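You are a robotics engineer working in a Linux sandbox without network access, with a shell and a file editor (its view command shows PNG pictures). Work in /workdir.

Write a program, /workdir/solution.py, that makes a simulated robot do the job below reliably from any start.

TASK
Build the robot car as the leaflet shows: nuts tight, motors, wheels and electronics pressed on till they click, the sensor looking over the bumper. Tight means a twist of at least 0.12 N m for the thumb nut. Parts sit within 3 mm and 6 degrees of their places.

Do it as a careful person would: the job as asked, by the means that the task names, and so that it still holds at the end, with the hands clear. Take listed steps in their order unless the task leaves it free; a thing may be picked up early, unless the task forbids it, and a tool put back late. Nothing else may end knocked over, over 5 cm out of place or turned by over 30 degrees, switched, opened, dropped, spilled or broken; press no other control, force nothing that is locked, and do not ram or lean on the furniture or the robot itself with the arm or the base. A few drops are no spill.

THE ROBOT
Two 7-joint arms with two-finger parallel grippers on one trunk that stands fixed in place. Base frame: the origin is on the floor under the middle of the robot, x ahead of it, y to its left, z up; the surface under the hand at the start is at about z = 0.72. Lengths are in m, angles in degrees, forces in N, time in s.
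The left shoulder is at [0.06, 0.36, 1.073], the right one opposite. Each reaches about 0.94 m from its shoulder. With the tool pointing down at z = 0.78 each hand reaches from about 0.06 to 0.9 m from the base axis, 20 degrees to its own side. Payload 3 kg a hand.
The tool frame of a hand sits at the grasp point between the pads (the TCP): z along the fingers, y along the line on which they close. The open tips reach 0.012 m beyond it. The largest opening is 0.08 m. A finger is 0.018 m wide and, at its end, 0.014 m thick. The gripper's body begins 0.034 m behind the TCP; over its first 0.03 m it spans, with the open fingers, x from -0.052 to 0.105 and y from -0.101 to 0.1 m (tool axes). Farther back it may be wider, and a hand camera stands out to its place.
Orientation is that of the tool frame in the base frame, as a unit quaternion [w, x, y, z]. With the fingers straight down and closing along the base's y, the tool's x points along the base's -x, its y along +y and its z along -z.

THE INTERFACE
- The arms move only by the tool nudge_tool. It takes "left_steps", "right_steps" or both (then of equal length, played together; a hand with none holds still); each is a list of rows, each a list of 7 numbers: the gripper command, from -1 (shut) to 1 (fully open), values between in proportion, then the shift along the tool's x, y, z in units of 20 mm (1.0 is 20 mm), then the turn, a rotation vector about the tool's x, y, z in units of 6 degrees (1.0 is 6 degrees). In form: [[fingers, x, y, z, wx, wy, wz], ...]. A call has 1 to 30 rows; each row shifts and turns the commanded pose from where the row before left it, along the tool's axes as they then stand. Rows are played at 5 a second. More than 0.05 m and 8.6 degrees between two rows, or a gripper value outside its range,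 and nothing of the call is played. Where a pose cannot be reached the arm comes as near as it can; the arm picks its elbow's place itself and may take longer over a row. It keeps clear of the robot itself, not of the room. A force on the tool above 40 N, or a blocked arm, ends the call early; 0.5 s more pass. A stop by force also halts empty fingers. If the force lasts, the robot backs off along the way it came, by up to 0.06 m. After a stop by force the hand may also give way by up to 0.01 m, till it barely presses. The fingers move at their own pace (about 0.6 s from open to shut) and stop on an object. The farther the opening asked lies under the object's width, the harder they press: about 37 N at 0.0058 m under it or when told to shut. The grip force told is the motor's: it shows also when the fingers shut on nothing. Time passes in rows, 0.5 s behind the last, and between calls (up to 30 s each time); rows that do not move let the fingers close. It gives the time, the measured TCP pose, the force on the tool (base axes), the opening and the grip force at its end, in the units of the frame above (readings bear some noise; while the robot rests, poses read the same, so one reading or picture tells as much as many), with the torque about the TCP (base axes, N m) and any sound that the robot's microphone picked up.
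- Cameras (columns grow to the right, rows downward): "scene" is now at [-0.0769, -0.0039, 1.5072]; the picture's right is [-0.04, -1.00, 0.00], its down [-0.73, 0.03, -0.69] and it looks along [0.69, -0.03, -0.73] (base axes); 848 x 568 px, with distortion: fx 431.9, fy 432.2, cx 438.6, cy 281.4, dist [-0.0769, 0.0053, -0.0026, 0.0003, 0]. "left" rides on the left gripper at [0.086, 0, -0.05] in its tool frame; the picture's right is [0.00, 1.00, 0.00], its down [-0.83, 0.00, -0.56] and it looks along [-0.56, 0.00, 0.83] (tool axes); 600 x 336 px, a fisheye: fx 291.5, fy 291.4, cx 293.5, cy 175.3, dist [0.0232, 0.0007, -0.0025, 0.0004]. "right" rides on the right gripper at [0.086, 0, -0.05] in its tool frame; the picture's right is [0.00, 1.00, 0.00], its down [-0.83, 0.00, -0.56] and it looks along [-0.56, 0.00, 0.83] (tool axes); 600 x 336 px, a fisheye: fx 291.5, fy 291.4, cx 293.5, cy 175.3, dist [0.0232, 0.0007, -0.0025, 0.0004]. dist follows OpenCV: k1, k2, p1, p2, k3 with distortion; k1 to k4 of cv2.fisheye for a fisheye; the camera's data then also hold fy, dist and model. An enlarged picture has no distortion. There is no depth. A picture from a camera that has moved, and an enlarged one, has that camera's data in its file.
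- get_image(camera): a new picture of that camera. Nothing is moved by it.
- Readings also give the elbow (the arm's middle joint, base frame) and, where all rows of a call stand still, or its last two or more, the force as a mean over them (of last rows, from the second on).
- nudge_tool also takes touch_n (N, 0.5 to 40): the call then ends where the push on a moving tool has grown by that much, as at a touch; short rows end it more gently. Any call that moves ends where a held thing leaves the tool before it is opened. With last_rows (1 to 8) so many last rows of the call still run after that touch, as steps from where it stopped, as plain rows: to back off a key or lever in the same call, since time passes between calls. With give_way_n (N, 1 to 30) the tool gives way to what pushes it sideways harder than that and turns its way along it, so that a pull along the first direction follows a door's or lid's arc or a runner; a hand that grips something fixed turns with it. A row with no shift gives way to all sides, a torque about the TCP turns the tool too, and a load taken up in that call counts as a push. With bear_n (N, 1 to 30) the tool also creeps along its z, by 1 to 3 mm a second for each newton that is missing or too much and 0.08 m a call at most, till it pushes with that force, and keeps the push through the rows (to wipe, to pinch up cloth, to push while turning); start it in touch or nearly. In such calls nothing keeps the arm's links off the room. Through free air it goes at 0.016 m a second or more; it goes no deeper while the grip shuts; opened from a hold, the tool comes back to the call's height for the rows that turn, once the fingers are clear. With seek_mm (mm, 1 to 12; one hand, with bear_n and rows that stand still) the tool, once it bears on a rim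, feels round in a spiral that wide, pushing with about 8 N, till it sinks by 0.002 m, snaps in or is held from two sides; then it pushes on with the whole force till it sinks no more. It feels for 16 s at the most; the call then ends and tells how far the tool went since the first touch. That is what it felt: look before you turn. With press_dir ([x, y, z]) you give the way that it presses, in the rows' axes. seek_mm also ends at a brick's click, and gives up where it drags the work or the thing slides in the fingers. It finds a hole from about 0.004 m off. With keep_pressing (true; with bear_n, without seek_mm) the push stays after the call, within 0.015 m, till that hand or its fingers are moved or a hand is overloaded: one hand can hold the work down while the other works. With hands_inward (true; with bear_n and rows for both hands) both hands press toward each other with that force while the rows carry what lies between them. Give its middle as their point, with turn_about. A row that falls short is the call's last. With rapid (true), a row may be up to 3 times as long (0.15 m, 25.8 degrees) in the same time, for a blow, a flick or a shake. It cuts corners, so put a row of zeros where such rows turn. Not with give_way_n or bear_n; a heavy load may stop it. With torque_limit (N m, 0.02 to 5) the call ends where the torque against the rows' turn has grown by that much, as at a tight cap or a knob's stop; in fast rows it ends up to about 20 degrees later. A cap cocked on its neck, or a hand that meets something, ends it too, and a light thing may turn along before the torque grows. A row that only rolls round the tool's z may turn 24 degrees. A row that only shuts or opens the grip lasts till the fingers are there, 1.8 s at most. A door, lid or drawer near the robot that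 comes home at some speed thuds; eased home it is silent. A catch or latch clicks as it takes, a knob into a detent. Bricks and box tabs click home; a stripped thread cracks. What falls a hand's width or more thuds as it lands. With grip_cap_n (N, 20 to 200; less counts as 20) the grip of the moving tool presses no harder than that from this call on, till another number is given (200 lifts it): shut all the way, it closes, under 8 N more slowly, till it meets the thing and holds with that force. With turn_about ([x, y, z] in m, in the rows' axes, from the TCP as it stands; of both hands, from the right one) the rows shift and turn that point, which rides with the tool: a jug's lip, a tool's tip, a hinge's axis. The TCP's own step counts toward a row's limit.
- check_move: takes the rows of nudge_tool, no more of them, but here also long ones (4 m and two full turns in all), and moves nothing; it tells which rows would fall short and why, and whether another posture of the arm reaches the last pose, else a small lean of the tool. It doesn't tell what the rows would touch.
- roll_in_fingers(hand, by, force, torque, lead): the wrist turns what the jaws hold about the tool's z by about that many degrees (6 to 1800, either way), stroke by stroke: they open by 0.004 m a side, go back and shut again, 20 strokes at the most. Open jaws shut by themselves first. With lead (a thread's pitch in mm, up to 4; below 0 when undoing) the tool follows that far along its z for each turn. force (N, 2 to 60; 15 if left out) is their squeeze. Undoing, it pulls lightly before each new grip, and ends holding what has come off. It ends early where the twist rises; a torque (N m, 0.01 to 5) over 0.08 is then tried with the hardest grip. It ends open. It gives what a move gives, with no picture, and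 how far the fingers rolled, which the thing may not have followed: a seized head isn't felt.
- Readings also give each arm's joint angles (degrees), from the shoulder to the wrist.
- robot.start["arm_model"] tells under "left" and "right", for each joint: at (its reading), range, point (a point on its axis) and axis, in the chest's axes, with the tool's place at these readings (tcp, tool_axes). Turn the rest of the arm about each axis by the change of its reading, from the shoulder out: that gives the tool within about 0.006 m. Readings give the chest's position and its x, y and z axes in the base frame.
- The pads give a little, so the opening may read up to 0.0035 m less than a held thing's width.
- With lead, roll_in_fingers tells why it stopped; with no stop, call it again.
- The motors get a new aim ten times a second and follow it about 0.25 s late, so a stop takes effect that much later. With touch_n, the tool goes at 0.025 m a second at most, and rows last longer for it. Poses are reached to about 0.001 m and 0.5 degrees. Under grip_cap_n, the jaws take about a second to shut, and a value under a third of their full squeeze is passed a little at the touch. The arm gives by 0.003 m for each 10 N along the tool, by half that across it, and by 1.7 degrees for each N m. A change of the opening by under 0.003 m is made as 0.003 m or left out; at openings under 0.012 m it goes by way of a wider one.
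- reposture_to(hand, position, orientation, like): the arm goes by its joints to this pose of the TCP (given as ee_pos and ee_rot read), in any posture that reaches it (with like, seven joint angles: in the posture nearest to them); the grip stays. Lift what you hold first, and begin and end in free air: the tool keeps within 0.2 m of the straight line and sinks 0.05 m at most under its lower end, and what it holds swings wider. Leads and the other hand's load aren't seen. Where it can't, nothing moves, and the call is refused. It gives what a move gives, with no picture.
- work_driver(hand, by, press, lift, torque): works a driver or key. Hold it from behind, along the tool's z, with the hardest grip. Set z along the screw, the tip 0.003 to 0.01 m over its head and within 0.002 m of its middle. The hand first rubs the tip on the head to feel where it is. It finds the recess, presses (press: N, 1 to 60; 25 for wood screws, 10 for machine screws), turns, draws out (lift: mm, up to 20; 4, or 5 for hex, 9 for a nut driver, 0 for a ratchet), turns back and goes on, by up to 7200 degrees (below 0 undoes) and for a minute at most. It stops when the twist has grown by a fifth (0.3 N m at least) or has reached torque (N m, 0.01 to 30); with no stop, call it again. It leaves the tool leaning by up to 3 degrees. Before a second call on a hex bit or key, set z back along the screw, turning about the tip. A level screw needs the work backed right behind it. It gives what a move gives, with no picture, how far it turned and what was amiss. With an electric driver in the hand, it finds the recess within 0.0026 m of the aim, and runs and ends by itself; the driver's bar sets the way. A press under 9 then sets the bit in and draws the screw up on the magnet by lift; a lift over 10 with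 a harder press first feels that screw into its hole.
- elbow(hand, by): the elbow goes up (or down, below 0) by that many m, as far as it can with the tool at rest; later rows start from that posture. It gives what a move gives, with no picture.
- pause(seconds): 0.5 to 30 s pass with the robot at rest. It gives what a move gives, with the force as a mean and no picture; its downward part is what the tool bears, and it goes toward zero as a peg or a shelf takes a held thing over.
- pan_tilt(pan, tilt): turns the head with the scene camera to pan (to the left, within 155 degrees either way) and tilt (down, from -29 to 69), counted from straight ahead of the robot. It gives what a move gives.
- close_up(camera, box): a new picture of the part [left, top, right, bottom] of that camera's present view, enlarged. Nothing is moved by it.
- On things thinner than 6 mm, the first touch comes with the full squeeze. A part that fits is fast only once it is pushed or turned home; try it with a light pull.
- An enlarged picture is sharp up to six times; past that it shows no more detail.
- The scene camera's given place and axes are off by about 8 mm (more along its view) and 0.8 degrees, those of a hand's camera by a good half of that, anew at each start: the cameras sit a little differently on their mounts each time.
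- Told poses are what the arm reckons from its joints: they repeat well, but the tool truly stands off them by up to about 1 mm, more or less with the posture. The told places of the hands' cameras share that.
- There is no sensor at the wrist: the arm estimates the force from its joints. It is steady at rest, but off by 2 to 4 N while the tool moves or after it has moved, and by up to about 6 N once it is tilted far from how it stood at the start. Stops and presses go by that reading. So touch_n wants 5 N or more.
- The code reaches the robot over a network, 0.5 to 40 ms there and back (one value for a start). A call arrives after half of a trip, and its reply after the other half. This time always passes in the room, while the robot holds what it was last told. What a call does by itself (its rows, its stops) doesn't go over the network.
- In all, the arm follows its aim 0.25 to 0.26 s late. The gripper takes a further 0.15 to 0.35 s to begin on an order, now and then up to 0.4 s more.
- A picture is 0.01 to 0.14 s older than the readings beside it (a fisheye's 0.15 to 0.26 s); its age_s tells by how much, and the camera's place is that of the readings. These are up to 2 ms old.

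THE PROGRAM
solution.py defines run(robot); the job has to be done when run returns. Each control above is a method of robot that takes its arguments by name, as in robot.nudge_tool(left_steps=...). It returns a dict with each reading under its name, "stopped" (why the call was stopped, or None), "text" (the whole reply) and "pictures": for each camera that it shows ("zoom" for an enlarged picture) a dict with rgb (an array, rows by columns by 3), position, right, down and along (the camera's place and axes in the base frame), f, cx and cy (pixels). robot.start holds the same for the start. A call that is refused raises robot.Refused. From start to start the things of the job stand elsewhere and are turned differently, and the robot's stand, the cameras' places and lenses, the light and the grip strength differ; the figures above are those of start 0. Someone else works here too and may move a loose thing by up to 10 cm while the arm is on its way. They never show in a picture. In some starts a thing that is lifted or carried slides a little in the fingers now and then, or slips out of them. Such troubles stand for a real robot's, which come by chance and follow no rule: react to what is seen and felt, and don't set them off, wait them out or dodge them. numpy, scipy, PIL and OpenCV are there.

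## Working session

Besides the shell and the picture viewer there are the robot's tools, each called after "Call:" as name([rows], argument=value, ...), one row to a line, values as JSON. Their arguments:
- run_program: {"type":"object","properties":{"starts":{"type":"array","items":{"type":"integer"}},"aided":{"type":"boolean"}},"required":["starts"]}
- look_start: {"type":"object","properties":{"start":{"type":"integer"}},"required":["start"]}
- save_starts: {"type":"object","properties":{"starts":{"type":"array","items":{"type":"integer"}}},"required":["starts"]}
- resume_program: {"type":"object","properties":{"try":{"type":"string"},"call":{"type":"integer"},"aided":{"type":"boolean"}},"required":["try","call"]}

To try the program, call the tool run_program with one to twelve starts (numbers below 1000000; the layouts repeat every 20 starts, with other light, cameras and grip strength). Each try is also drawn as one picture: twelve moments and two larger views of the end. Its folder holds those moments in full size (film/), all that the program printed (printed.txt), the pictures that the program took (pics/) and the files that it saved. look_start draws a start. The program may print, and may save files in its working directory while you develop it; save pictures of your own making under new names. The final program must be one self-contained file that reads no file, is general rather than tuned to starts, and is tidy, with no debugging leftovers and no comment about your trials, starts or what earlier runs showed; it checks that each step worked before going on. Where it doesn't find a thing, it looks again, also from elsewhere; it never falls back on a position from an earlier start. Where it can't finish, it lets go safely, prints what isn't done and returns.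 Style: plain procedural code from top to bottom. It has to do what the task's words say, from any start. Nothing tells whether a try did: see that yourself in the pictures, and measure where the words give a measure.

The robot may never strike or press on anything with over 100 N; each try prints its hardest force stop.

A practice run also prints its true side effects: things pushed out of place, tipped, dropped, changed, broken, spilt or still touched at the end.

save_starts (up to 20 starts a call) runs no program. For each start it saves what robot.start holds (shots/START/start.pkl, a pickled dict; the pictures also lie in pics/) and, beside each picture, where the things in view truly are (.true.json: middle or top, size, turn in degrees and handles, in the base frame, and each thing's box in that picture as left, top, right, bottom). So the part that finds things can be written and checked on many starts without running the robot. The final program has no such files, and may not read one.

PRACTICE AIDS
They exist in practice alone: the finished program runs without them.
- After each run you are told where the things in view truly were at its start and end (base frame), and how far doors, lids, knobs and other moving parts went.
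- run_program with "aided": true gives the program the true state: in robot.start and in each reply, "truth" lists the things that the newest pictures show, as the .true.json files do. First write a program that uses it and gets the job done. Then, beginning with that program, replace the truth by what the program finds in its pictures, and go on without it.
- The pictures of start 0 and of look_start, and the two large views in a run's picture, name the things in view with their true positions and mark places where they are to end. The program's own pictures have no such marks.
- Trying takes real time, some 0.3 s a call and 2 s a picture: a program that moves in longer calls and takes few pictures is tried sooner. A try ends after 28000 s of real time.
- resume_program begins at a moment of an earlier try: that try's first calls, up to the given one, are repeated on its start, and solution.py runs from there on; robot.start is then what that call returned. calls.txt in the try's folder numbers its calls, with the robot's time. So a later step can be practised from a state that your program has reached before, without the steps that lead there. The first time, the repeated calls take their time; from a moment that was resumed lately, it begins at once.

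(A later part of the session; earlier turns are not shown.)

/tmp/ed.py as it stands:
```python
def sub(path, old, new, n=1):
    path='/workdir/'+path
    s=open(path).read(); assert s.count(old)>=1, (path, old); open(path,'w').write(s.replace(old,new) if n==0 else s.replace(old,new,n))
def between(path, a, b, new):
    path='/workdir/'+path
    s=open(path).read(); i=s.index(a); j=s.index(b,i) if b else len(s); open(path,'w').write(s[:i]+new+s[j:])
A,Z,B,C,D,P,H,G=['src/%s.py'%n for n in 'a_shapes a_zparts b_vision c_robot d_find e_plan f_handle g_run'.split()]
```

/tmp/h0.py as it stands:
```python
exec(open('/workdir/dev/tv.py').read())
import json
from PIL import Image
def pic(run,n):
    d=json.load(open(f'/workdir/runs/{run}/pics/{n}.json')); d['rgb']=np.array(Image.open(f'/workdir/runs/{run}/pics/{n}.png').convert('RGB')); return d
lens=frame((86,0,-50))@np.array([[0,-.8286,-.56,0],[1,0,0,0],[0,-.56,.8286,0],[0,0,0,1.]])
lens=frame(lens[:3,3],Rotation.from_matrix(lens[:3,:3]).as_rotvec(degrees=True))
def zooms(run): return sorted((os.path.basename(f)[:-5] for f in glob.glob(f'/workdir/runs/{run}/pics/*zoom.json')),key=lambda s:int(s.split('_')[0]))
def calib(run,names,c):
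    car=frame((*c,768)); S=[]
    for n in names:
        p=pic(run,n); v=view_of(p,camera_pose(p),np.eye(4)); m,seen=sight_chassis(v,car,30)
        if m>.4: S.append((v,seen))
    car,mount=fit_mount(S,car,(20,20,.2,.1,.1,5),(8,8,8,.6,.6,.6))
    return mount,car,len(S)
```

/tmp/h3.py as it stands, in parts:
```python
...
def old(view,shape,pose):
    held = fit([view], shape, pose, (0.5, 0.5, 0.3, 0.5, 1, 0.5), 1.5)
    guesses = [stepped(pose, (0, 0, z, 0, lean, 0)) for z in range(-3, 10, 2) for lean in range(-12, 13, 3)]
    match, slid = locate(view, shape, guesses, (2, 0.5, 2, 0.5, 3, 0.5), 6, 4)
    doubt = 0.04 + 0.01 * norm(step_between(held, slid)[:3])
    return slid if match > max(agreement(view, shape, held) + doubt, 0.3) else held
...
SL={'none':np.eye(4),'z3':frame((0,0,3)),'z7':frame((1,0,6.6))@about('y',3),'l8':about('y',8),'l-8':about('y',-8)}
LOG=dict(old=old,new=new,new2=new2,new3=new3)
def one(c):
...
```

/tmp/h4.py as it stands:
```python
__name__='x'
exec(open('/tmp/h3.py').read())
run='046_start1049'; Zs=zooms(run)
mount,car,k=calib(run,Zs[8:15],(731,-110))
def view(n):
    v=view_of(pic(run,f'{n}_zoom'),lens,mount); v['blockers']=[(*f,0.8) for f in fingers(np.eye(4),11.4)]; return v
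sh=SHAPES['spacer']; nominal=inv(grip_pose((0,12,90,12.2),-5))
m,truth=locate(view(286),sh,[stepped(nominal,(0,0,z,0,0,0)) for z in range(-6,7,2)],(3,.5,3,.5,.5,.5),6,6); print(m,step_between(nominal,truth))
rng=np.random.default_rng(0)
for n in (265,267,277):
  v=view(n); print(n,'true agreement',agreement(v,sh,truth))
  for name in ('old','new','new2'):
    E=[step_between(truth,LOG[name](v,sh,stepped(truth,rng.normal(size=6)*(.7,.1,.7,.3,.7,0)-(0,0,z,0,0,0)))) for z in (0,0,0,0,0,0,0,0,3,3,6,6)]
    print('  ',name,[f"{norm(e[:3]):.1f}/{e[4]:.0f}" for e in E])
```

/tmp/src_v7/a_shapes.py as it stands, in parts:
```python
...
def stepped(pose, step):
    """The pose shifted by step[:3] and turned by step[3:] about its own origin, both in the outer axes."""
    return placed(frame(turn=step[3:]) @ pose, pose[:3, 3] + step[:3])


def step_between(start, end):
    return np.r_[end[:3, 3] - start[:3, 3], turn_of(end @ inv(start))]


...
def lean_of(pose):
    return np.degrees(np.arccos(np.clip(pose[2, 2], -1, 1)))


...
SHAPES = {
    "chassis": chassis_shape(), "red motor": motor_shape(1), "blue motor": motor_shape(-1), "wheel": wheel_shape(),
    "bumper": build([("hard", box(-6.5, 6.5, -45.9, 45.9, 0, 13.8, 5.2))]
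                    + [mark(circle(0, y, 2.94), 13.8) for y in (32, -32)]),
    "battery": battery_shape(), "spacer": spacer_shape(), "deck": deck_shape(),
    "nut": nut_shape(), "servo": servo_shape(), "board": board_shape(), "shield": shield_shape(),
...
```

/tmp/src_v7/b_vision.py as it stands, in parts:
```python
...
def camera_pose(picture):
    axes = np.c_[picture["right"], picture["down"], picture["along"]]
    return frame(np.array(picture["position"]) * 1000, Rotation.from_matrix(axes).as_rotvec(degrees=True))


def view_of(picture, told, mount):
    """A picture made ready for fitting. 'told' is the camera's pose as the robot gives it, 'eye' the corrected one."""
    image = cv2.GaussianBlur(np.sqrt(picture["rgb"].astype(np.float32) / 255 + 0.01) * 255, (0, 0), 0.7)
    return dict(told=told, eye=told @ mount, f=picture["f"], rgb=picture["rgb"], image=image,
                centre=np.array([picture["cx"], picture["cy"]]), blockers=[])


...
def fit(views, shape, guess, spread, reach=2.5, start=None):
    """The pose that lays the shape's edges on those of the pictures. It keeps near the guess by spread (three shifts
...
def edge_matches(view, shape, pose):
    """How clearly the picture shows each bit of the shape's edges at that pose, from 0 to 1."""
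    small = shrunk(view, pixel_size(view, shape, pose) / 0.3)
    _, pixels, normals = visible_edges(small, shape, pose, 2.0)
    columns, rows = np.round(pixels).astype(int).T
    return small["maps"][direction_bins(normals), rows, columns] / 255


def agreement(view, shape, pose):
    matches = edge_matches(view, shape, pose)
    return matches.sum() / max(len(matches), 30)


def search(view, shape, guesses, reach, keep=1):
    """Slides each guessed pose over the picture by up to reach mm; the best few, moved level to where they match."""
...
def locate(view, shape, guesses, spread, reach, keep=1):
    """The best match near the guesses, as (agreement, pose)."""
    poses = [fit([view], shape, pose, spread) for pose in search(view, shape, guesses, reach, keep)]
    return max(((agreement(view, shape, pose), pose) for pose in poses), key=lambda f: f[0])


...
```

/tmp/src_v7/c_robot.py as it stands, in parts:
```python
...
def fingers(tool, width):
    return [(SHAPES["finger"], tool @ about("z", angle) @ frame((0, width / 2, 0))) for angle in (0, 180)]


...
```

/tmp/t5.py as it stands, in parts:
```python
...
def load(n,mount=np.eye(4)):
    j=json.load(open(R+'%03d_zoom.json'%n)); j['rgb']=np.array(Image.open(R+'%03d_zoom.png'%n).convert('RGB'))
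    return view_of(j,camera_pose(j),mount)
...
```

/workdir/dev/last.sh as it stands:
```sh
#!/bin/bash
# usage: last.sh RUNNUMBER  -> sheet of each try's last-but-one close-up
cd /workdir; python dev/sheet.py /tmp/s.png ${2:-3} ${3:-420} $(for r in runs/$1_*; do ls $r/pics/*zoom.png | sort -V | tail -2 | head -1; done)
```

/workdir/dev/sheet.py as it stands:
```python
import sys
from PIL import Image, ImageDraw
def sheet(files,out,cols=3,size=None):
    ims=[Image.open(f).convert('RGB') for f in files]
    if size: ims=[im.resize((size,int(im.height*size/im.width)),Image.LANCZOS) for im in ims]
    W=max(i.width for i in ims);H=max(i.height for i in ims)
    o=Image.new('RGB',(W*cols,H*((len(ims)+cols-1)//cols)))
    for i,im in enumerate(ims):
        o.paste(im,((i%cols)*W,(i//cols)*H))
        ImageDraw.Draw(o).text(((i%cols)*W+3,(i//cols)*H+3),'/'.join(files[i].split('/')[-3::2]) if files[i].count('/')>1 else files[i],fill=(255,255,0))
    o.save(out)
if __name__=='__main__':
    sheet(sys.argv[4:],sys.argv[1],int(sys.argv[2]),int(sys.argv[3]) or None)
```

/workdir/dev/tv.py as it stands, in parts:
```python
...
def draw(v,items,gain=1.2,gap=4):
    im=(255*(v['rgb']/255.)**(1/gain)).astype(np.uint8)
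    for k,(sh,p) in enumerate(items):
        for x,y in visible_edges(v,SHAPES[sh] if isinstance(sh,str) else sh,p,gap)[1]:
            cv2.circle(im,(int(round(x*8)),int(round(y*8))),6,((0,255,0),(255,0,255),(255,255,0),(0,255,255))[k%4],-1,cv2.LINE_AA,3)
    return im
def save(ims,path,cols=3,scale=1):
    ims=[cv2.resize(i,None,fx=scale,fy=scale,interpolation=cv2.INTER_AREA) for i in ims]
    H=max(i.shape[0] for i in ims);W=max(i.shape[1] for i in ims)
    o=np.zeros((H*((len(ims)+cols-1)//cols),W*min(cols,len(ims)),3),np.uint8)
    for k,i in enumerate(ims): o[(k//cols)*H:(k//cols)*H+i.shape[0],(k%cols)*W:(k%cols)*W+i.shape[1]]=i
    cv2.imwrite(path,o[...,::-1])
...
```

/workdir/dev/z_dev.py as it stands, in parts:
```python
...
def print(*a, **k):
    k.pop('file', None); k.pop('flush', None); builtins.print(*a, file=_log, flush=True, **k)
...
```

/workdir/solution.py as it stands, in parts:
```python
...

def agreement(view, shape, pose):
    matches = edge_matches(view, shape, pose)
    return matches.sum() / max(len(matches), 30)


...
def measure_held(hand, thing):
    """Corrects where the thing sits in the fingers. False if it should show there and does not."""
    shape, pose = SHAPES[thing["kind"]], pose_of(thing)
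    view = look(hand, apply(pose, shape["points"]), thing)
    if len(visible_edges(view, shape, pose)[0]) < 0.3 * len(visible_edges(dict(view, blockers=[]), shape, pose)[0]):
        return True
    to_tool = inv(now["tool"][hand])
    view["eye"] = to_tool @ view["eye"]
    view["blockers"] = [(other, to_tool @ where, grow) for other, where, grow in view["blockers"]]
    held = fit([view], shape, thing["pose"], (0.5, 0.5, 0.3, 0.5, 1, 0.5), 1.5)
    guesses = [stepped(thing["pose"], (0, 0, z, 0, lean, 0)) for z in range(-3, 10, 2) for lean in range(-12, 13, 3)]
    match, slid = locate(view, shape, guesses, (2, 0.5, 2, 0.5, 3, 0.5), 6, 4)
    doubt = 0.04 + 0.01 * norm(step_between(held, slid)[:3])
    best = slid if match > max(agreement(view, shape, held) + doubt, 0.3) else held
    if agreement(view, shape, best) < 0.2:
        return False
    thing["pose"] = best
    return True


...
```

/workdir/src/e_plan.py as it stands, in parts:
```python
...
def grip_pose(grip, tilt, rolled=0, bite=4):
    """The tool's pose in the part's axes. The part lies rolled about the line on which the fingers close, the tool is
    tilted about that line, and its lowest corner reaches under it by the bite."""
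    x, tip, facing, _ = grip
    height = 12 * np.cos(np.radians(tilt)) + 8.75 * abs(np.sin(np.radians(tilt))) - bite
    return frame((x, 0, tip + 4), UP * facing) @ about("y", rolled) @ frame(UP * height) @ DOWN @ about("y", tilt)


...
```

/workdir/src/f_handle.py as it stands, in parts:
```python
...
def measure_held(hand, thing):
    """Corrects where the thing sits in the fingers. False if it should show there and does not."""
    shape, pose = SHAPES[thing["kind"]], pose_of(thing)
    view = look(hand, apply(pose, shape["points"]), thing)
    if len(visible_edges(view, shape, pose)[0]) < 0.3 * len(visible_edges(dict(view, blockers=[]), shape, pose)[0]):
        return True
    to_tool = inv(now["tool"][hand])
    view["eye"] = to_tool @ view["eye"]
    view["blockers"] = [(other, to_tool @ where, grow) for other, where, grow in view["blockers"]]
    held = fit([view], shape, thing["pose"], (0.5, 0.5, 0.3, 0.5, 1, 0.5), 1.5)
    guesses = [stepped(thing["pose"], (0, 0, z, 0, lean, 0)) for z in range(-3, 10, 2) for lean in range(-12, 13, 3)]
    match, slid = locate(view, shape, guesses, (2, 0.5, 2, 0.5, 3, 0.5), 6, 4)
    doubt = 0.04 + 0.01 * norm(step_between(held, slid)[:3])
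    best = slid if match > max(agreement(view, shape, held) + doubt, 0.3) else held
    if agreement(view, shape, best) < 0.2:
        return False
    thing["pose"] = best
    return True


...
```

```bash
cd /workdir; python - <<'EOF'
exec(open('/tmp/h0.py').read())
run='045_start1029'
for n in zooms(run):
    if 235<int(n[:3])<330:
        d=json.load(open(f'runs/{run}/pics/{n}.json')); t=camera_pose(d)@inv(lens); print(n,t[:3,3].round(1),'tilt %.1f'%(180-lean_of(t)))
EOF
python - <<'EOF'
exec(open('/tmp/ed.py').read())
sub(H,'for lean in range(-12, 13, 3)]','for lean in range(-6, 7, 3)]')
sub(H,'doubt = 0.04 + 0.01 * norm(step_between(held, slid)[:3])','doubt = 0.04 + 0.01 * norm(step_between(held, slid))')
EOF
```

```text
242_zoom [643.8 -64.9 883.9] tilt 0.4
244_zoom [ 643.8 -110.5  825.5] tilt 0.2
247_zoom [ 639.6 -108.2  890.8] tilt 0.3
249_zoom [ 698.3 -111.5  830.7] tilt 0.7
251_zoom [721.2 100.  880.9] tilt 0.5
253_zoom [721.6 145.3 803.1] tilt 0.0
259_zoom [722.  144.9 761.1] tilt 0.6
262_zoom [ 697.6 -110.9  809. ] tilt 0.5
271_zoom [ 638.  -109.   888.1] tilt 0.4
273_zoom [ 698.3 -110.7  831.9] tilt 0.4
276_zoom [750.3 -93.8 894.8] tilt 0.2
278_zoom [809.6 -92.1 835.8] tilt 0.1
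280_zoom [705.5  62.7 878.8] tilt 0.3
282_zoom [692.5  18.8 809.8] tilt 0.3
285_zoom [692.9  20.2 766.2] tilt 0.3
288_zoom [808.9 -92.6 847.3] tilt 1.2
296_zoom [749.5 -91.8 893.2] tilt 0.2
298_zoom [809.2 -93.  838. ] tilt 0.2
300_zoom [ 818.4 -115.9  903.3] tilt 15.3
302_zoom [ 809.3 -130.2  838.1] tilt 14.9
304_zoom [735.6  75.9 881.3] tilt 15.0
307_zoom [721.3  64.1 812. ] tilt 15.3
314_zoom [722.4  64.4 768.1] tilt 14.8
316_zoom [ 806.5 -135.6  848.8] tilt 29.5
323_zoom [ 806.2 -135.9  849.6] tilt 29.9
```

```bash
cd /workdir; cat > /tmp/h5.py <<'EOF'
__name__='x'
exec(open('/tmp/h3.py').read())
run='045_start1029'; Zs=zooms(run)
mount,car,k=calib(run,Zs[8:15],(731,-110)); print(v6(mount),k)
def view(n):
    v=view_of(pic(run,f'{n}_zoom'),lens,mount); v['blockers']=[(*f,0.8) for f in fingers(np.eye(4),11.4)]; return v
sh=SHAPES['spacer']; nominal=inv(grip_pose((0,12,90,12.2),-15))
m,truth=locate(view(314),sh,[stepped(nominal,(0,0,z,0,0,0)) for z in range(-4,5,2)],(3,.5,3,.5,.5,.5),4,6); print(m,step_between(nominal,truth))
rng=np.random.default_rng(0); ims=[]
for n in (314,316):
  v=view(n); print(n,'true agreement',agreement(v,sh,truth)); ims.append(draw(v,[(sh,truth),(sh,old(v,sh,truth))],1.6))
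  for name in ('old','new','new2'):
    P=[LOG[name](v,sh,stepped(truth,rng.normal(size=6)*(.7,.1,.7,.3,.7,0)-(0,0,z,0,0,0))) for z in (0,0,0,0,0,0,0,0,3,3,6,6)]
    print('  ',name,[f"{norm(step_between(truth,p)[:3]):.1f}/{step_between(truth,p)[4]:.0f}/{agreement(v,sh,p):.2f}" for p in P])
save(ims,'/tmp/s.png',2,0.8)
EOF
python /tmp/h5.py
```

```text
[ 2.25  0.9   8.49 -0.14 -0.09  0.03] 7
0.5940921823274764 [ 1.32 -0.07  0.46 -0.25  0.16  0.09]
314 true agreement 0.5940921823274764
   old ['1.9/14/0.67', '0.4/0/0.58', '2.0/14/0.68', '1.9/14/0.67', '0.4/0/0.60', '2.0/14/0.68', '1.9/14/0.67', '2.1/14/0.67', '6.5/10/0.65', '6.6/10/0.65', '5.4/10/0.65', '5.5/10/0.63']
   new ['0.2/0/0.61', '0.1/0/0.59', '0.6/-0/0.60', '0.1/0/0.59', '0.6/3/0.55', '0.3/0/0.60', '0.2/3/0.54', '0.8/3/0.57', '5.7/10/0.65', '5.5/10/0.65', '6.1/10/0.65', '5.3/10/0.66']
   new2 ['0.9/3/0.56', '0.2/1/0.60', '0.6/2/0.56', '1.0/2/0.58', '0.4/1/0.62', '0.5/-0/0.59', '0.3/-0/0.59', '0.3/-0/0.59', '5.8/10/0.65', '5.7/9/0.63', '5.6/9/0.65', '5.4/9/0.64']
316 true agreement 0.6963514519731943
   old ['0.2/3/0.66', '3.7/13/0.74', '3.4/13/0.73', '3.5/13/0.73', '0.7/0/0.69', '0.5/2/0.69', '0.8/-0/0.69', '0.4/3/0.67', '3.6/13/0.73', '3.3/13/0.73', '3.7/13/0.73', '3.4/13/0.74']
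   new ['0.2/3/0.64', '0.9/0/0.68', '0.7/-0/0.69', '0.8/-0/0.69', '0.7/1/0.67', '1.0/-0/0.69', '0.7/-0/0.69', '0.9/-0/0.69', '3.8/13/0.73', '1.1/-0/0.70', '3.7/13/0.73', '3.4/13/0.73']
   new2 ['1.2/-0/0.70', '0.2/3/0.66', '0.0/3/0.66', '0.1/3/0.67', '0.3/3/0.66', '0.5/-0/0.69', '0.5/-0/0.70', '0.2/3/0.64', '3.7/13/0.73', '3.6/13/0.73', '3.4/13/0.73', '3.7/13/0.73']
```

View /tmp/s.png

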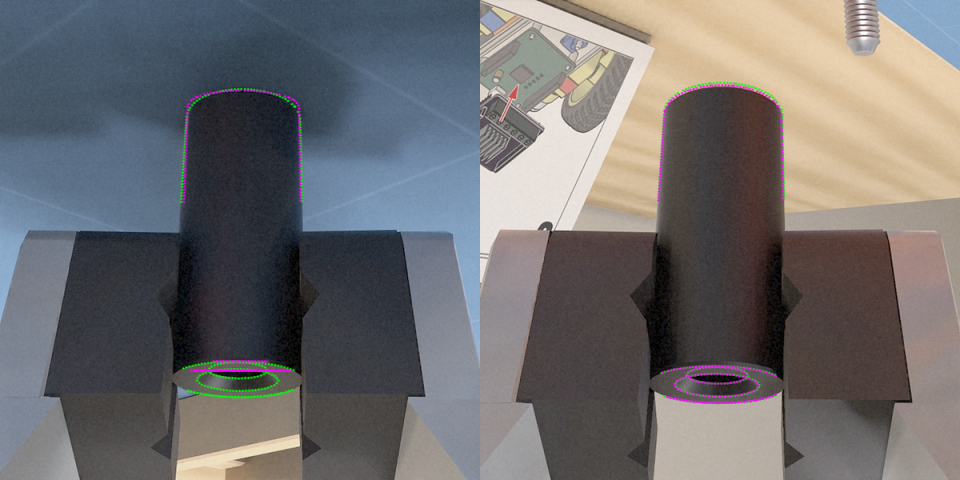

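```bash
cd /workdir; python - <<'EOF'
s=open('/tmp/h3.py').read()
s=s.replace("SL={","""def new4(view,shape,pose,L=6,keep=4):
    held = fit([view], shape, pose, (0.5, 0.5, 0.3, 0.5, 1, 0.5), 1.5)
    guesses = [stepped(pose, (0, 0, z, 0, lean, 0)) for z in range(-3, 10, 2) for lean in range(-L, L+1, 3)]
    count=len(edge_matches(view,shape,held))
    def merit(p):
        m=edge_matches(view,shape,p); return m.sum()/max(len(m),count,30)-0.01*norm(step_between(held,p))
    slid=max((fit([view],shape,p,(2, 0.5, 2, 0.5, 3, 0.5)) for p in search(view,shape,guesses,6,keep)),key=merit)
    return slid if merit(slid)>merit(held)+0.04 and agreement(view,shape,slid)>0.3 else held
def new5(view,shape,pose): return new4(view,shape,pose,6,8)
SL={""").replace("LOG=dict(old=old,new=new,new2=new2,new3=new3)","LOG=dict(new4=new4,new5=new5)")
open('/tmp/h3.py','w').write(s)
for f in ('/tmp/h4.py','/tmp/h5.py'):
    s=open(f).read().replace("('old','new','new2')","('new4','new5')"); open(f,'w').write(s)
EOF
python /tmp/h5.py & python /tmp/h4.py > /tmp/o4; wait; cat /tmp/o4; time python /tmp/h3.py
```

```text
[ 2.25  0.9   8.49 -0.14 -0.09  0.03] 7
0.5940921823274764 [ 1.32 -0.07  0.46 -0.25  0.16  0.09]
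314 true agreement 0.5940921823274764
   new4 ['0.2/0/0.59', '0.4/0/0.58', '0.2/0/0.61', '0.0/0/0.60', '0.4/0/0.60', '0.3/0/0.59', '0.5/-0/0.60', '0.2/0/0.60', '0.5/1/0.61', '0.2/0/0.59', '5.5/10/0.66', '0.3/0/0.60']
   new5 ['0.2/0/0.61', '0.1/0/0.59', '0.6/-0/0.60', '0.1/0/0.59', '0.6/3/0.55', '0.3/0/0.60', '0.2/3/0.54', '0.8/3/0.57', '0.3/0/0.60', '0.0/0/0.60', '6.2/9/0.64', '5.3/10/0.66']
316 true agreement 0.6963514519731943
   new4 ['0.1/3/0.65', '0.2/3/0.66', '0.1/3/0.66', '1.3/0/0.69', '1.0/1/0.70', '0.1/3/0.66', '1.0/-0/0.69', '1.0/-0/0.69', '1.2/-0/0.70', '1.1/0/0.70', '1.2/-0/0.71', '3.4/13/0.74']
   new5 ['0.2/3/0.66', '0.3/3/0.66', '0.3/3/0.64', '1.1/-0/0.70', '0.7/0/0.69', '0.5/2/0.69', '0.8/-0/0.69', '0.4/3/0.67', '1.2/-0/0.70', '1.2/-0/0.71', '1.1/0/0.70', '1.2/-0/0.70']
0.746471696023042 [-1.04  0.14  2.65 -1.25 -0.15  0.15]
265 true agreement 0.6764477884176928
   new4 ['0.5/0', '0.9/0', '0.7/0', '0.7/0', '0.9/0', '0.5/0', '0.4/0', '0.8/0', '0.8/0', '0.7/0', '0.7/0', '0.8/0']
   new5 ['0.7/0', '0.6/0', '0.3/0', '0.7/0', '0.9/0', '0.5/0', '0.7/0', '0.7/0', '0.7/0', '0.7/0', '0.7/1', '0.7/0']
267 true agreement 0.6185424458800862
   new4 ['0.1/0', '0.2/0', '0.4/0', '0.1/0', '0.1/0', '0.5/-0', '0.2/0', '0.2/0', '0.1/0', '0.2/0', '0.2/0', '0.1/0']
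   new5 ['0.2/0', '0.1/0', '0.2/0', '0.3/0', '0.1/0', '0.2/0', '0.1/0', '0.2/0', '0.1/0', '0.1/0', '0.1/0', '0.1/0']
277 true agreement 0.731643375582277
   new4 ['0.2/-0', '0.1/-0', '0.1/-0', '0.1/-0', '0.1/-0', '0.2/-0', '0.4/1', '0.1/0', '0.2/-0', '0.1/-0', '0.1/-0', '0.1/-0']
   new5 ['0.3/-0', '0.2/-0', '0.3/-0', '0.3/-0', '0.1/-0', '0.2/-0', '0.1/-0', '0.1/-0', '0.1/-0', '0.1/-0', '0.1/-0', '0.1/-0']
none new4: deck 0/4 whee 0/10 batt 0/4 boar 0/5 shie 0/7 bump 0/8 red  0/5 blue 0/5 serv 0/8 sens 0/4 spac 0/51 nut 0/16 
none new5: deck 0/4 whee 0/10 batt 0/4 boar 0/5 shie 0/7 bump 0/8 red  0/5 blue 0/5 serv 0/8 sens 0/4 spac 0/51 nut 0/16 
z3 new4: deck 0/4 whee 0/10 batt 0/4 boar 0/5 shie 0/7 bump 3/8 red  0/5 blue 0/5 serv 2/8 sens 0/4 spac 0/51 nut 0/16 
z3 new5: deck 0/4 whee 0/10 batt 0/4 boar 0/5 shie 0/7 bump 1/8 red  0/5 blue 0/5 serv 2/8 sens 0/4 spac 0/51 nut 0/16 
z7 new4: deck 2/4 whee 0/10 batt 0/4 boar 1/5 shie 0/7 bump 0/8 red  0/5 blue 0/5 serv 2/8 sens 0/4 spac 0/51 nut 0/16 
z7 new5: deck 1/4 whee 0/10 batt 0/4 boar 1/5 shie 1/7 bump 0/8 red  0/5 blue 0/5 serv 1/8 sens 0/4 spac 0/51 nut 0/16 
l8 new4: deck 1/4 whee 0/10 batt 0/4 boar 1/5 shie 1/7 bump 1/8 red  2/5 blue 2/5 serv 2/8 sens 1/4 spac 2/51 nut 1/16 
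l8 new5: deck 1/4 whee 0/10 batt 0/4 boar 1/5 shie 1/7 bump 1/8 red  2/5 blue 2/5 serv 2/8 sens 1/4 spac 2/51 nut 1/16 
l-8 new4: deck 4/4 whee 0/10 batt 0/4 boar 2/5 shie 6/7 bump 1/8 red  1/5 blue 1/5 serv 8/8 sens 2/4 spac 17/51 nut 0/16 
l-8 new5: deck 3/4 whee 0/10 batt 0/4 boar 1/5 shie 3/7 bump 1/8 red  1/5 blue 1/5 serv 8/8 sens 2/4 spac 15/51 nut 0/16 
real	5m6.783s
user	10m1.341s
sys	0m0.810s
```

```bash
cd /workdir; python - <<'EOF'
exec(open('/tmp/ed.py').read())
between(H,'    guesses = [stepped(thing["pose"], (0, 0, z, 0, lean, 0))','    if agreement(view, shape, best) < 0.2:','''    count = max(len(edge_matches(view, shape, held)), 30)

    def merit(pose):
        """A small slide is likelier than a large one, and a pose gains nothing by showing fewer edges."""
        return agreement(view, shape, pose, count) - 0.01 * norm(step_between(held, pose))

    guesses = [stepped(thing["pose"], (0, 0, z, 0, lean, 0)) for z in range(-3, 10, 2) for lean in range(-6, 7, 3)]
    slides = [fit([view], shape, pose, (2, 0.5, 2, 0.5, 3, 0.5)) for pose in search(view, shape, guesses, 6, 8)]
    slid = max(slides, key=merit)
    best = slid if merit(slid) > merit(held) + 0.04 and agreement(view, shape, slid) > 0.3 else held
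''')
sub(B,'''def agreement(view, shape, pose):
    matches = edge_matches(view, shape, pose)
    return matches.sum() / max(len(matches), 30)''','''def agreement(view, shape, pose, least=30):
    """The mean of those matches, with no fewer bits counted than that."""
    matches = edge_matches(view, shape, pose)
    return matches.sum() / max(len(matches), least)''')
EOF
cat src/[a-y]_*.py > solution.py; python -c "exec(open('solution.py').read())"; awk 'length>120' solution.py | wc -l; cp solution.py /tmp/final_v8.py; rm -rf /tmp/src_v8; cp -r src /tmp/src_v8; diff /tmp/final_v7.py solution.py; grep -n "locate(" solution.py
```

```text
0
518c518,519
< def agreement(view, shape, pose):
---
> def agreement(view, shape, pose, least=30):
>     """The mean of those matches, with no fewer bits counted than that."""
520c521
<     return matches.sum() / max(len(matches), 30)
---
>     return matches.sum() / max(len(matches), least)
1511,1514c1512,1521
<     guesses = [stepped(thing["pose"], (0, 0, z, 0, lean, 0)) for z in range(-3, 10, 2) for lean in range(-12, 13, 3)]
<     match, slid = locate(view, shape, guesses, (2, 0.5, 2, 0.5, 3, 0.5), 6, 4)
<     doubt = 0.04 + 0.01 * norm(step_between(held, slid)[:3])
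<     best = slid if match > max(agreement(view, shape, held) + doubt, 0.3) else held
---
>     count = max(len(edge_matches(view, shape, held)), 30)
> 
>     def merit(pose):
>         """A small slide is likelier than a large one, and a pose gains nothing by showing fewer edges."""
>         return agreement(view, shape, pose, count) - 0.01 * norm(step_between(held, pose))
> 
>     guesses = [stepped(thing["pose"], (0, 0, z, 0, lean, 0)) for z in range(-3, 10, 2) for lean in range(-6, 7, 3)]
>     slides = [fit([view], shape, pose, (2, 0.5, 2, 0.5, 3, 0.5)) for pose in search(view, shape, guesses, 6, 8)]
>     slid = max(slides, key=merit)
>     best = slid if merit(slid) > merit(held) + 0.04 and agreement(view, shape, slid) > 0.3 else held
542:def locate(view, shape, guesses, spread, reach, keep=1):
855:        guess = fit([view], shape, locate(view, shape, guesses, spread, reach, 3)[1], spread)
949:    match, pose = locate(view, car, guesses, (5, 5, 0.01, 0.01, 0.01, 3), 110, 3)
1011:            pose = locate(view, shape, guesses, spread, 5 + shape["radius"] / 2, 4)[1]
1012:            turned = locate(view, shape, [pose @ frame(shape["middle"] * (2, 2, 0), UP * 180)], spread, 8)[1]
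```

Call:
run_program(starts=[1041,1042,1044,1045,1046,1069])

```text
start 1041: the program ran to its end; ended at 1781 s after 781 calls; force stops 1, the hardest at 40 N; side effects: none; picture: runs/047_start1041/film.png
truly, at the start (base frame, m): battery pack middle [0.622, 0.145, 0.749], turned -90.0 degrees; bumper bar middle [0.477, 0.115, 0.747], turned -90.0 degrees; upper deck middle [0.545, -0.378, 0.749], turned -90.0 degrees; deck spacer middle [0.622, 0.065, 0.753], turned -90.0 degrees; deck spacer middle [0.592, 0.02, 0.753], turned -90.0 degrees; deck spacer middle [0.562, 0.065, 0.753], turned -90.0 degrees; deck spacer middle [0.532, 0.02, 0.753], turned -90.0 degrees; red banded motor middle [0.712, 0.075, 0.751], turned -90.0 degrees; car wheel middle [0.711, 0.158, 0.773], turned 180.0 degrees; blue banded motor middle [0.712, -0.295, 0.751], turned -90.0 degrees; car wheel middle [0.711, -0.378, 0.773], turned 0.0 degrees; thumb nut middle [0.485, -0.032, 0.745], turned -90.0 degrees; thumb nut middle [0.485, -0.084, 0.745], turned -90.0 degrees; thumb nut middle [0.485, -0.136, 0.745], turned -90.0 degrees; thumb nut middle [0.485, -0.188, 0.745], turned -90.0 degrees; control board middle [0.602, -0.28, 0.752], turned -90.0 degrees
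truly, at the end (base frame, m): battery pack middle [0.6, -0.11, 0.777], turned -91.0 degrees; bumper bar middle [0.544, -0.11, 0.775], turned -90.0 degrees; upper deck middle [0.638, -0.11, 0.803], turned -90.0 degrees; deck spacer middle [0.71, -0.129, 0.781], turned -106.0 degrees; deck spacer middle [0.71, -0.09, 0.781], turned -74.0 degrees; deck spacer middle [0.565, -0.129, 0.781], turned -165.0 degrees; deck spacer middle [0.565, -0.091, 0.781], turned -164.0 degrees; red banded motor middle [0.679, -0.072, 0.779], turned -90.0 degrees; car wheel middle [0.66, -0.045, 0.779], turned 179.0 degrees; blue banded motor middle [0.679, -0.148, 0.779], turned -90.0 degrees; car wheel middle [0.66, -0.174, 0.779], turned 178.0 degrees; thumb nut middle [0.566, -0.091, 0.803], turned 167.0 degrees; thumb nut middle [0.71, -0.091, 0.803], turned 122.0 degrees; thumb nut middle [0.71, -0.129, 0.803], turned 180.0 degrees; thumb nut middle [0.566, -0.129, 0.803], turned -177.0 degrees; control board middle [0.664, -0.11, 0.812], turned -90.0 degrees
blue motor: the blue motor is not where it was

start 1042: the program ran to its end; ended at 1932 s after 837 calls; force stops 0; side effects: none; picture: runs/047_start1042/film.png
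truly, at the start (base frame, m): battery pack middle [0.572, 0.245, 0.749], turned -90.0 degrees; bumper bar middle [0.427, 0.215, 0.747], turned -90.0 degrees; upper deck middle [0.495, -0.278, 0.749], turned -90.0 degrees; deck spacer middle [0.572, 0.165, 0.753], turned -90.0 degrees; deck spacer middle [0.542, 0.12, 0.753], turned -90.0 degrees; deck spacer middle [0.512, 0.165, 0.753], turned -90.0 degrees; deck spacer middle [0.482, 0.12, 0.753], turned -90.0 degrees; red banded motor middle [0.662, 0.175, 0.751], turned -90.0 degrees; car wheel middle [0.661, 0.258, 0.773], turned 180.0 degrees; blue banded motor middle [0.662, -0.195, 0.751], turned -90.0 degrees; car wheel middle [0.661, -0.278, 0.773], turned 0.0 degrees; thumb nut middle [0.435, 0.068, 0.745], turned -90.0 degrees; thumb nut middle [0.435, 0.016, 0.745], turned -90.0 degrees; thumb nut middle [0.435, -0.036, 0.745], turned -90.0 degrees; thumb nut middle [0.435, -0.088, 0.745], turned -90.0 degrees; control board middle [0.552, -0.18, 0.752], turned -90.0 degrees
truly, at the end (base frame, m): battery pack middle [0.549, -0.01, 0.777], turned -91.0 degrees; bumper bar middle [0.494, -0.01, 0.775], turned -90.0 degrees; upper deck middle [0.587, -0.009, 0.803], turned -90.0 degrees; deck spacer middle [0.66, -0.028, 0.781], turned -118.0 degrees; deck spacer middle [0.66, 0.01, 0.781], turned -89.0 degrees; deck spacer middle [0.516, -0.029, 0.781], turned -178.0 degrees; deck spacer middle [0.516, 0.009, 0.781], turned -28.0 degrees; red banded motor middle [0.629, 0.028, 0.779], turned -90.0 degrees; car wheel middle [0.61, 0.055, 0.779], turned 180.0 degrees; blue banded motor middle [0.63, -0.048, 0.779], turned -90.0 degrees; car wheel middle [0.61, -0.074, 0.779], turned 1.0 degrees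; thumb nut middle [0.516, 0.009, 0.803], turned -27.0 degrees; thumb nut middle [0.66, 0.009, 0.803], turned -63.0 degrees; thumb nut middle [0.66, -0.029, 0.803], turned 180.0 degrees; thumb nut middle [0.516, -0.029, 0.803], turned 168.0 degrees; control board middle [0.614, -0.009, 0.812], turned -90.0 degrees
spacer: the spacer slipped out of the fingers
deck: the deck slipped out of the fingers

start 1044: the program ran to its end; ended at 1769 s after 773 calls; force stops 0; side effects: none; picture: runs/047_start1044/film.png
truly, at the start (base frame, m): battery pack middle [0.522, 0.195, 0.749], turned -90.0 degrees; bumper bar middle [0.377, 0.165, 0.747], turned -90.0 degrees; upper deck middle [0.445, -0.328, 0.749], turned -90.0 degrees; deck spacer middle [0.522, 0.115, 0.753], turned -90.0 degrees; deck spacer middle [0.492, 0.07, 0.753], turned -90.0 degrees; deck spacer middle [0.462, 0.115, 0.753], turned -90.0 degrees; deck spacer middle [0.432, 0.07, 0.753], turned -90.0 degrees; red banded motor middle [0.612, 0.125, 0.751], turned -90.0 degrees; car wheel middle [0.611, 0.208, 0.773], turned -180.0 degrees; blue banded motor middle [0.612, -0.245, 0.751], turned -90.0 degrees; car wheel middle [0.611, -0.328, 0.773], turned 0.0 degrees; thumb nut middle [0.385, 0.018, 0.745], turned -90.0 degrees; thumb nut middle [0.385, -0.034, 0.745], turned -90.0 degrees; thumb nut middle [0.385, -0.086, 0.745], turned -90.0 degrees; thumb nut middle [0.385, -0.138, 0.745], turned -90.0 degrees; control board middle [0.502, -0.23, 0.752], turned -90.0 degrees
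truly, at the end (base frame, m): battery pack middle [0.501, -0.059, 0.777], turned -90.0 degrees; bumper bar middle [0.444, -0.06, 0.775], turned -90.0 degrees; upper deck middle [0.538, -0.059, 0.803], turned -90.0 degrees; deck spacer middle [0.61, -0.078, 0.781], turned -105.0 degrees; deck spacer middle [0.61, -0.04, 0.781], turned -89.0 degrees; deck spacer middle [0.466, -0.079, 0.781], turned -179.0 degrees; deck spacer middle [0.466, -0.04, 0.781], turned -15.0 degrees; red banded motor middle [0.579, -0.021, 0.779], turned -89.0 degrees; car wheel middle [0.559, 0.005, 0.779], turned -180.0 degrees; blue banded motor middle [0.579, -0.097, 0.779], turned -90.0 degrees; car wheel middle [0.56, -0.124, 0.779], turned 1.0 degrees; thumb nut middle [0.466, -0.041, 0.803], turned 152.0 degrees; thumb nut middle [0.61, -0.04, 0.803], turned 127.0 degrees; thumb nut middle [0.61, -0.078, 0.803], turned 175.0 degrees; thumb nut middle [0.466, -0.079, 0.803], turned 162.0 degrees; control board middle [0.564, -0.059, 0.812], turned -90.0 degrees
blue motor: the blue motor is not where it was

start 1045: the program ran to its end; ended at 1729 s after 758 calls; force stops 0; side effects: none; picture: runs/047_start1045/film.png
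truly, at the start (base frame, m): battery pack middle [0.622, 0.195, 0.749], turned -90.0 degrees; bumper bar middle [0.477, 0.165, 0.747], turned -90.0 degrees; upper deck middle [0.545, -0.328, 0.749], turned -90.0 degrees; deck spacer middle [0.622, 0.115, 0.753], turned -90.0 degrees; deck spacer middle [0.592, 0.07, 0.753], turned -90.0 degrees; deck spacer middle [0.562, 0.115, 0.753], turned -90.0 degrees; deck spacer middle [0.532, 0.07, 0.753], turned -90.0 degrees; red banded motor middle [0.712, 0.125, 0.751], turned -90.0 degrees; car wheel middle [0.711, 0.208, 0.773], turned 180.0 degrees; blue banded motor middle [0.712, -0.245, 0.751], turned -90.0 degrees; car wheel middle [0.711, -0.328, 0.773], turned 0.0 degrees; thumb nut middle [0.485, 0.018, 0.745], turned -90.0 degrees; thumb nut middle [0.485, -0.034, 0.745], turned -90.0 degrees; thumb nut middle [0.485, -0.086, 0.745], turned -90.0 degrees; thumb nut middle [0.485, -0.138, 0.745], turned -90.0 degrees; control board middle [0.602, -0.23, 0.752], turned -90.0 degrees
truly, at the end (base frame, m): battery pack middle [0.601, -0.06, 0.777], turned -90.0 degrees; bumper bar middle [0.544, -0.06, 0.775], turned -90.0 degrees; upper deck middle [0.638, -0.06, 0.803], turned -90.0 degrees; deck spacer middle [0.71, -0.079, 0.781], turned -103.0 degrees; deck spacer middle [0.71, -0.041, 0.781], turned -90.0 degrees; deck spacer middle [0.566, -0.079, 0.781], turned -28.0 degrees; deck spacer middle [0.566, -0.041, 0.781], turned -28.0 degrees; red banded motor middle [0.679, -0.022, 0.779], turned -90.0 degrees; car wheel middle [0.66, 0.004, 0.779], turned 177.0 degrees; blue banded motor middle [0.68, -0.098, 0.779], turned -90.0 degrees; car wheel middle [0.66, -0.125, 0.779], turned 179.0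 degrees; thumb nut middle [0.566, -0.042, 0.803], turned 155.0 degrees; thumb nut middle [0.71, -0.041, 0.803], turned 128.0 degrees; thumb nut middle [0.71, -0.079, 0.803], turned -178.0 degrees; thumb nut middle [0.566, -0.08, 0.803], turned 166.0 degrees; control board middle [0.664, -0.06, 0.812], turned -90.0 degrees

start 1046: the program ran to its end; ended at 1826 s after 799 calls; force stops 0; side effects: none; picture: runs/047_start1046/film.png
truly, at the start (base frame, m): battery pack middle [0.522, 0.295, 0.749], turned -90.0 degrees; bumper bar middle [0.377, 0.265, 0.747], turned -90.0 degrees; upper deck middle [0.445, -0.228, 0.749], turned -90.0 degrees; deck spacer middle [0.522, 0.215, 0.753], turned -90.0 degrees; deck spacer middle [0.492, 0.17, 0.753], turned -90.0 degrees; deck spacer middle [0.462, 0.215, 0.753], turned -90.0 degrees; deck spacer middle [0.432, 0.17, 0.753], turned -90.0 degrees; red banded motor middle [0.612, 0.225, 0.751], turned -90.0 degrees; car wheel middle [0.611, 0.308, 0.773], turned -180.0 degrees; blue banded motor middle [0.612, -0.145, 0.751], turned -90.0 degrees; car wheel middle [0.611, -0.228, 0.773], turned 0.0 degrees; thumb nut middle [0.385, 0.118, 0.745], turned -90.0 degrees; thumb nut middle [0.385, 0.066, 0.745], turned -90.0 degrees; thumb nut middle [0.385, 0.014, 0.745], turned -90.0 degrees; thumb nut middle [0.385, -0.038, 0.745], turned -90.0 degrees; control board middle [0.502, -0.13, 0.752], turned -90.0 degrees
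truly, at the end (base frame, m): battery pack middle [0.499, 0.041, 0.777], turned -91.0 degrees; bumper bar middle [0.444, 0.04, 0.775], turned -90.0 degrees; upper deck middle [0.537, 0.041, 0.803], turned -90.0 degrees; deck spacer middle [0.609, 0.022, 0.781], turned -119.0 degrees; deck spacer middle [0.61, 0.06, 0.781], turned -89.0 degrees; deck spacer middle [0.466, 0.021, 0.781], turned -45.0 degrees; deck spacer middle [0.465, 0.059, 0.781], turned -28.0 degrees; red banded motor middle [0.579, 0.079, 0.779], turned -90.0 degrees; car wheel middle [0.559, 0.105, 0.779], turned 180.0 degrees; blue banded motor middle [0.579, 0.003, 0.779], turned -90.0 degrees; car wheel middle [0.56, -0.024, 0.779], turned 0.0 degrees; thumb nut middle [0.466, 0.059, 0.803], turned -45.0 degrees; thumb nut middle [0.61, 0.06, 0.803], turned -51.0 degrees; thumb nut middle [0.61, 0.022, 0.803], turned -1.0 degrees; thumb nut middle [0.466, 0.021, 0.803], turned -30.0 degrees; control board middle [0.563, 0.041, 0.812], turned -90.0 degrees

start 1069: the program ran to its end; ended at 1725 s after 753 calls; force stops 1, the hardest at 40 N; side effects: none; picture: runs/047_start1069/film.png
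truly, at the start (base frame, m): battery pack middle [0.722, 0.145, 0.749], turned -90.0 degrees; bumper bar middle [0.577, 0.115, 0.747], turned -90.0 degrees; upper deck middle [0.645, -0.378, 0.749], turned -90.0 degrees; deck spacer middle [0.722, 0.065, 0.753], turned -90.0 degrees; deck spacer middle [0.692, 0.02, 0.753], turned -90.0 degrees; deck spacer middle [0.662, 0.065, 0.753], turned -90.0 degrees; deck spacer middle [0.632, 0.02, 0.753], turned -90.0 degrees; red banded motor middle [0.812, 0.075, 0.751], turned -90.0 degrees; car wheel middle [0.811, 0.158, 0.773], turned 180.0 degrees; blue banded motor middle [0.812, -0.295, 0.751], turned -90.0 degrees; car wheel middle [0.811, -0.378, 0.773], turned 0.0 degrees; thumb nut middle [0.585, -0.032, 0.745], turned -90.0 degrees; thumb nut middle [0.585, -0.084, 0.745], turned -90.0 degrees; thumb nut middle [0.585, -0.136, 0.745], turned -90.0 degrees; thumb nut middle [0.585, -0.188, 0.745], turned -90.0 degrees; control board middle [0.702, -0.28, 0.752], turned -90.0 degrees
truly, at the end (base frame, m): battery pack middle [0.7, -0.11, 0.777], turned -90.0 degrees; bumper bar middle [0.644, -0.11, 0.775], turned -90.0 degrees; upper deck middle [0.738, -0.109, 0.803], turned -90.0 degrees; deck spacer middle [0.666, -0.128, 0.781], turned -29.0 degrees; deck spacer middle [0.81, -0.091, 0.781], turned -76.0 degrees; deck spacer middle [0.666, -0.09, 0.781], turned -150.0 degrees; deck spacer middle [0.81, -0.129, 0.781], turned -106.0 degrees; red banded motor middle [0.78, -0.071, 0.779], turned -90.0 degrees; car wheel middle [0.76, -0.045, 0.779], turned -180.0 degrees; blue banded motor middle [0.78, -0.148, 0.779], turned -90.0 degrees; car wheel middle [0.76, -0.174, 0.779], turned 179.0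 degrees; thumb nut middle [0.666, -0.091, 0.803], turned 156.0 degrees; thumb nut middle [0.81, -0.091, 0.803], turned -143.0 degrees; thumb nut middle [0.81, -0.129, 0.803], turned 175.0 degrees; thumb nut middle [0.666, -0.129, 0.803], turned 180.0 degrees; control board middle [0.764, -0.11, 0.812], turned -90.0 degrees
```

```bash
cd /workdir; dev/last.sh 047; for r in 1041 1069; do awk 'NF>4' runs/047_start$r/calls.txt | head; done; cat /tmp/nutstat.py; python /tmp/nutstat.py runs/047_* runs/046_*
```

```text
import re,sys
import numpy as np
for f in sys.argv[1:]:
    print('==',f)
    cur=[];step=None;tq=0
    for l in open(f+'/log.txt'):
        m=re.match(r'== state (\d+)',l)
        if m:
            if cur:
                a=np.array(cur); print('  step',step,'n',len(a),'strokes',int((a[:,6]==24).sum()),'max open force',np.abs(a[:,:3]).max(0),'n>6N',(np.linalg.norm(a[:,:3],axis=1)>6).sum(),'offs',np.abs(a[a[:,6]==24][:,3:5]).max(0),'torque stops',tq)
            cur=[];step=m.group(1);tq=0
        tq+='torque grew' in l
        m=re.match(r'\s+s#\d+ n(\d+) \[(.*?)\] J.* F\[(.*?)\] w(.*)',l)
        if m and float(m.group(4))>21: cur.append([*map(float,m.group(3).split()),*list(map(float,m.group(2).split()))[:3],int(m.group(1))])
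        if not l.startswith((' ','=')) or 'feel' in l or '40 N' in l: print('   ',l[:150].rstrip())
== runs/047_start1041Traceback (most recent call last):
  File "/tmp/nutstat.py", line 6, in <module>
    for l in open(f+'/log.txt'):
             ~~~~^^^^^^^^^^^^^^
FileNotFoundError: [Errno 2] No such file or directory: 'runs/047_start1041/log.txt'
```

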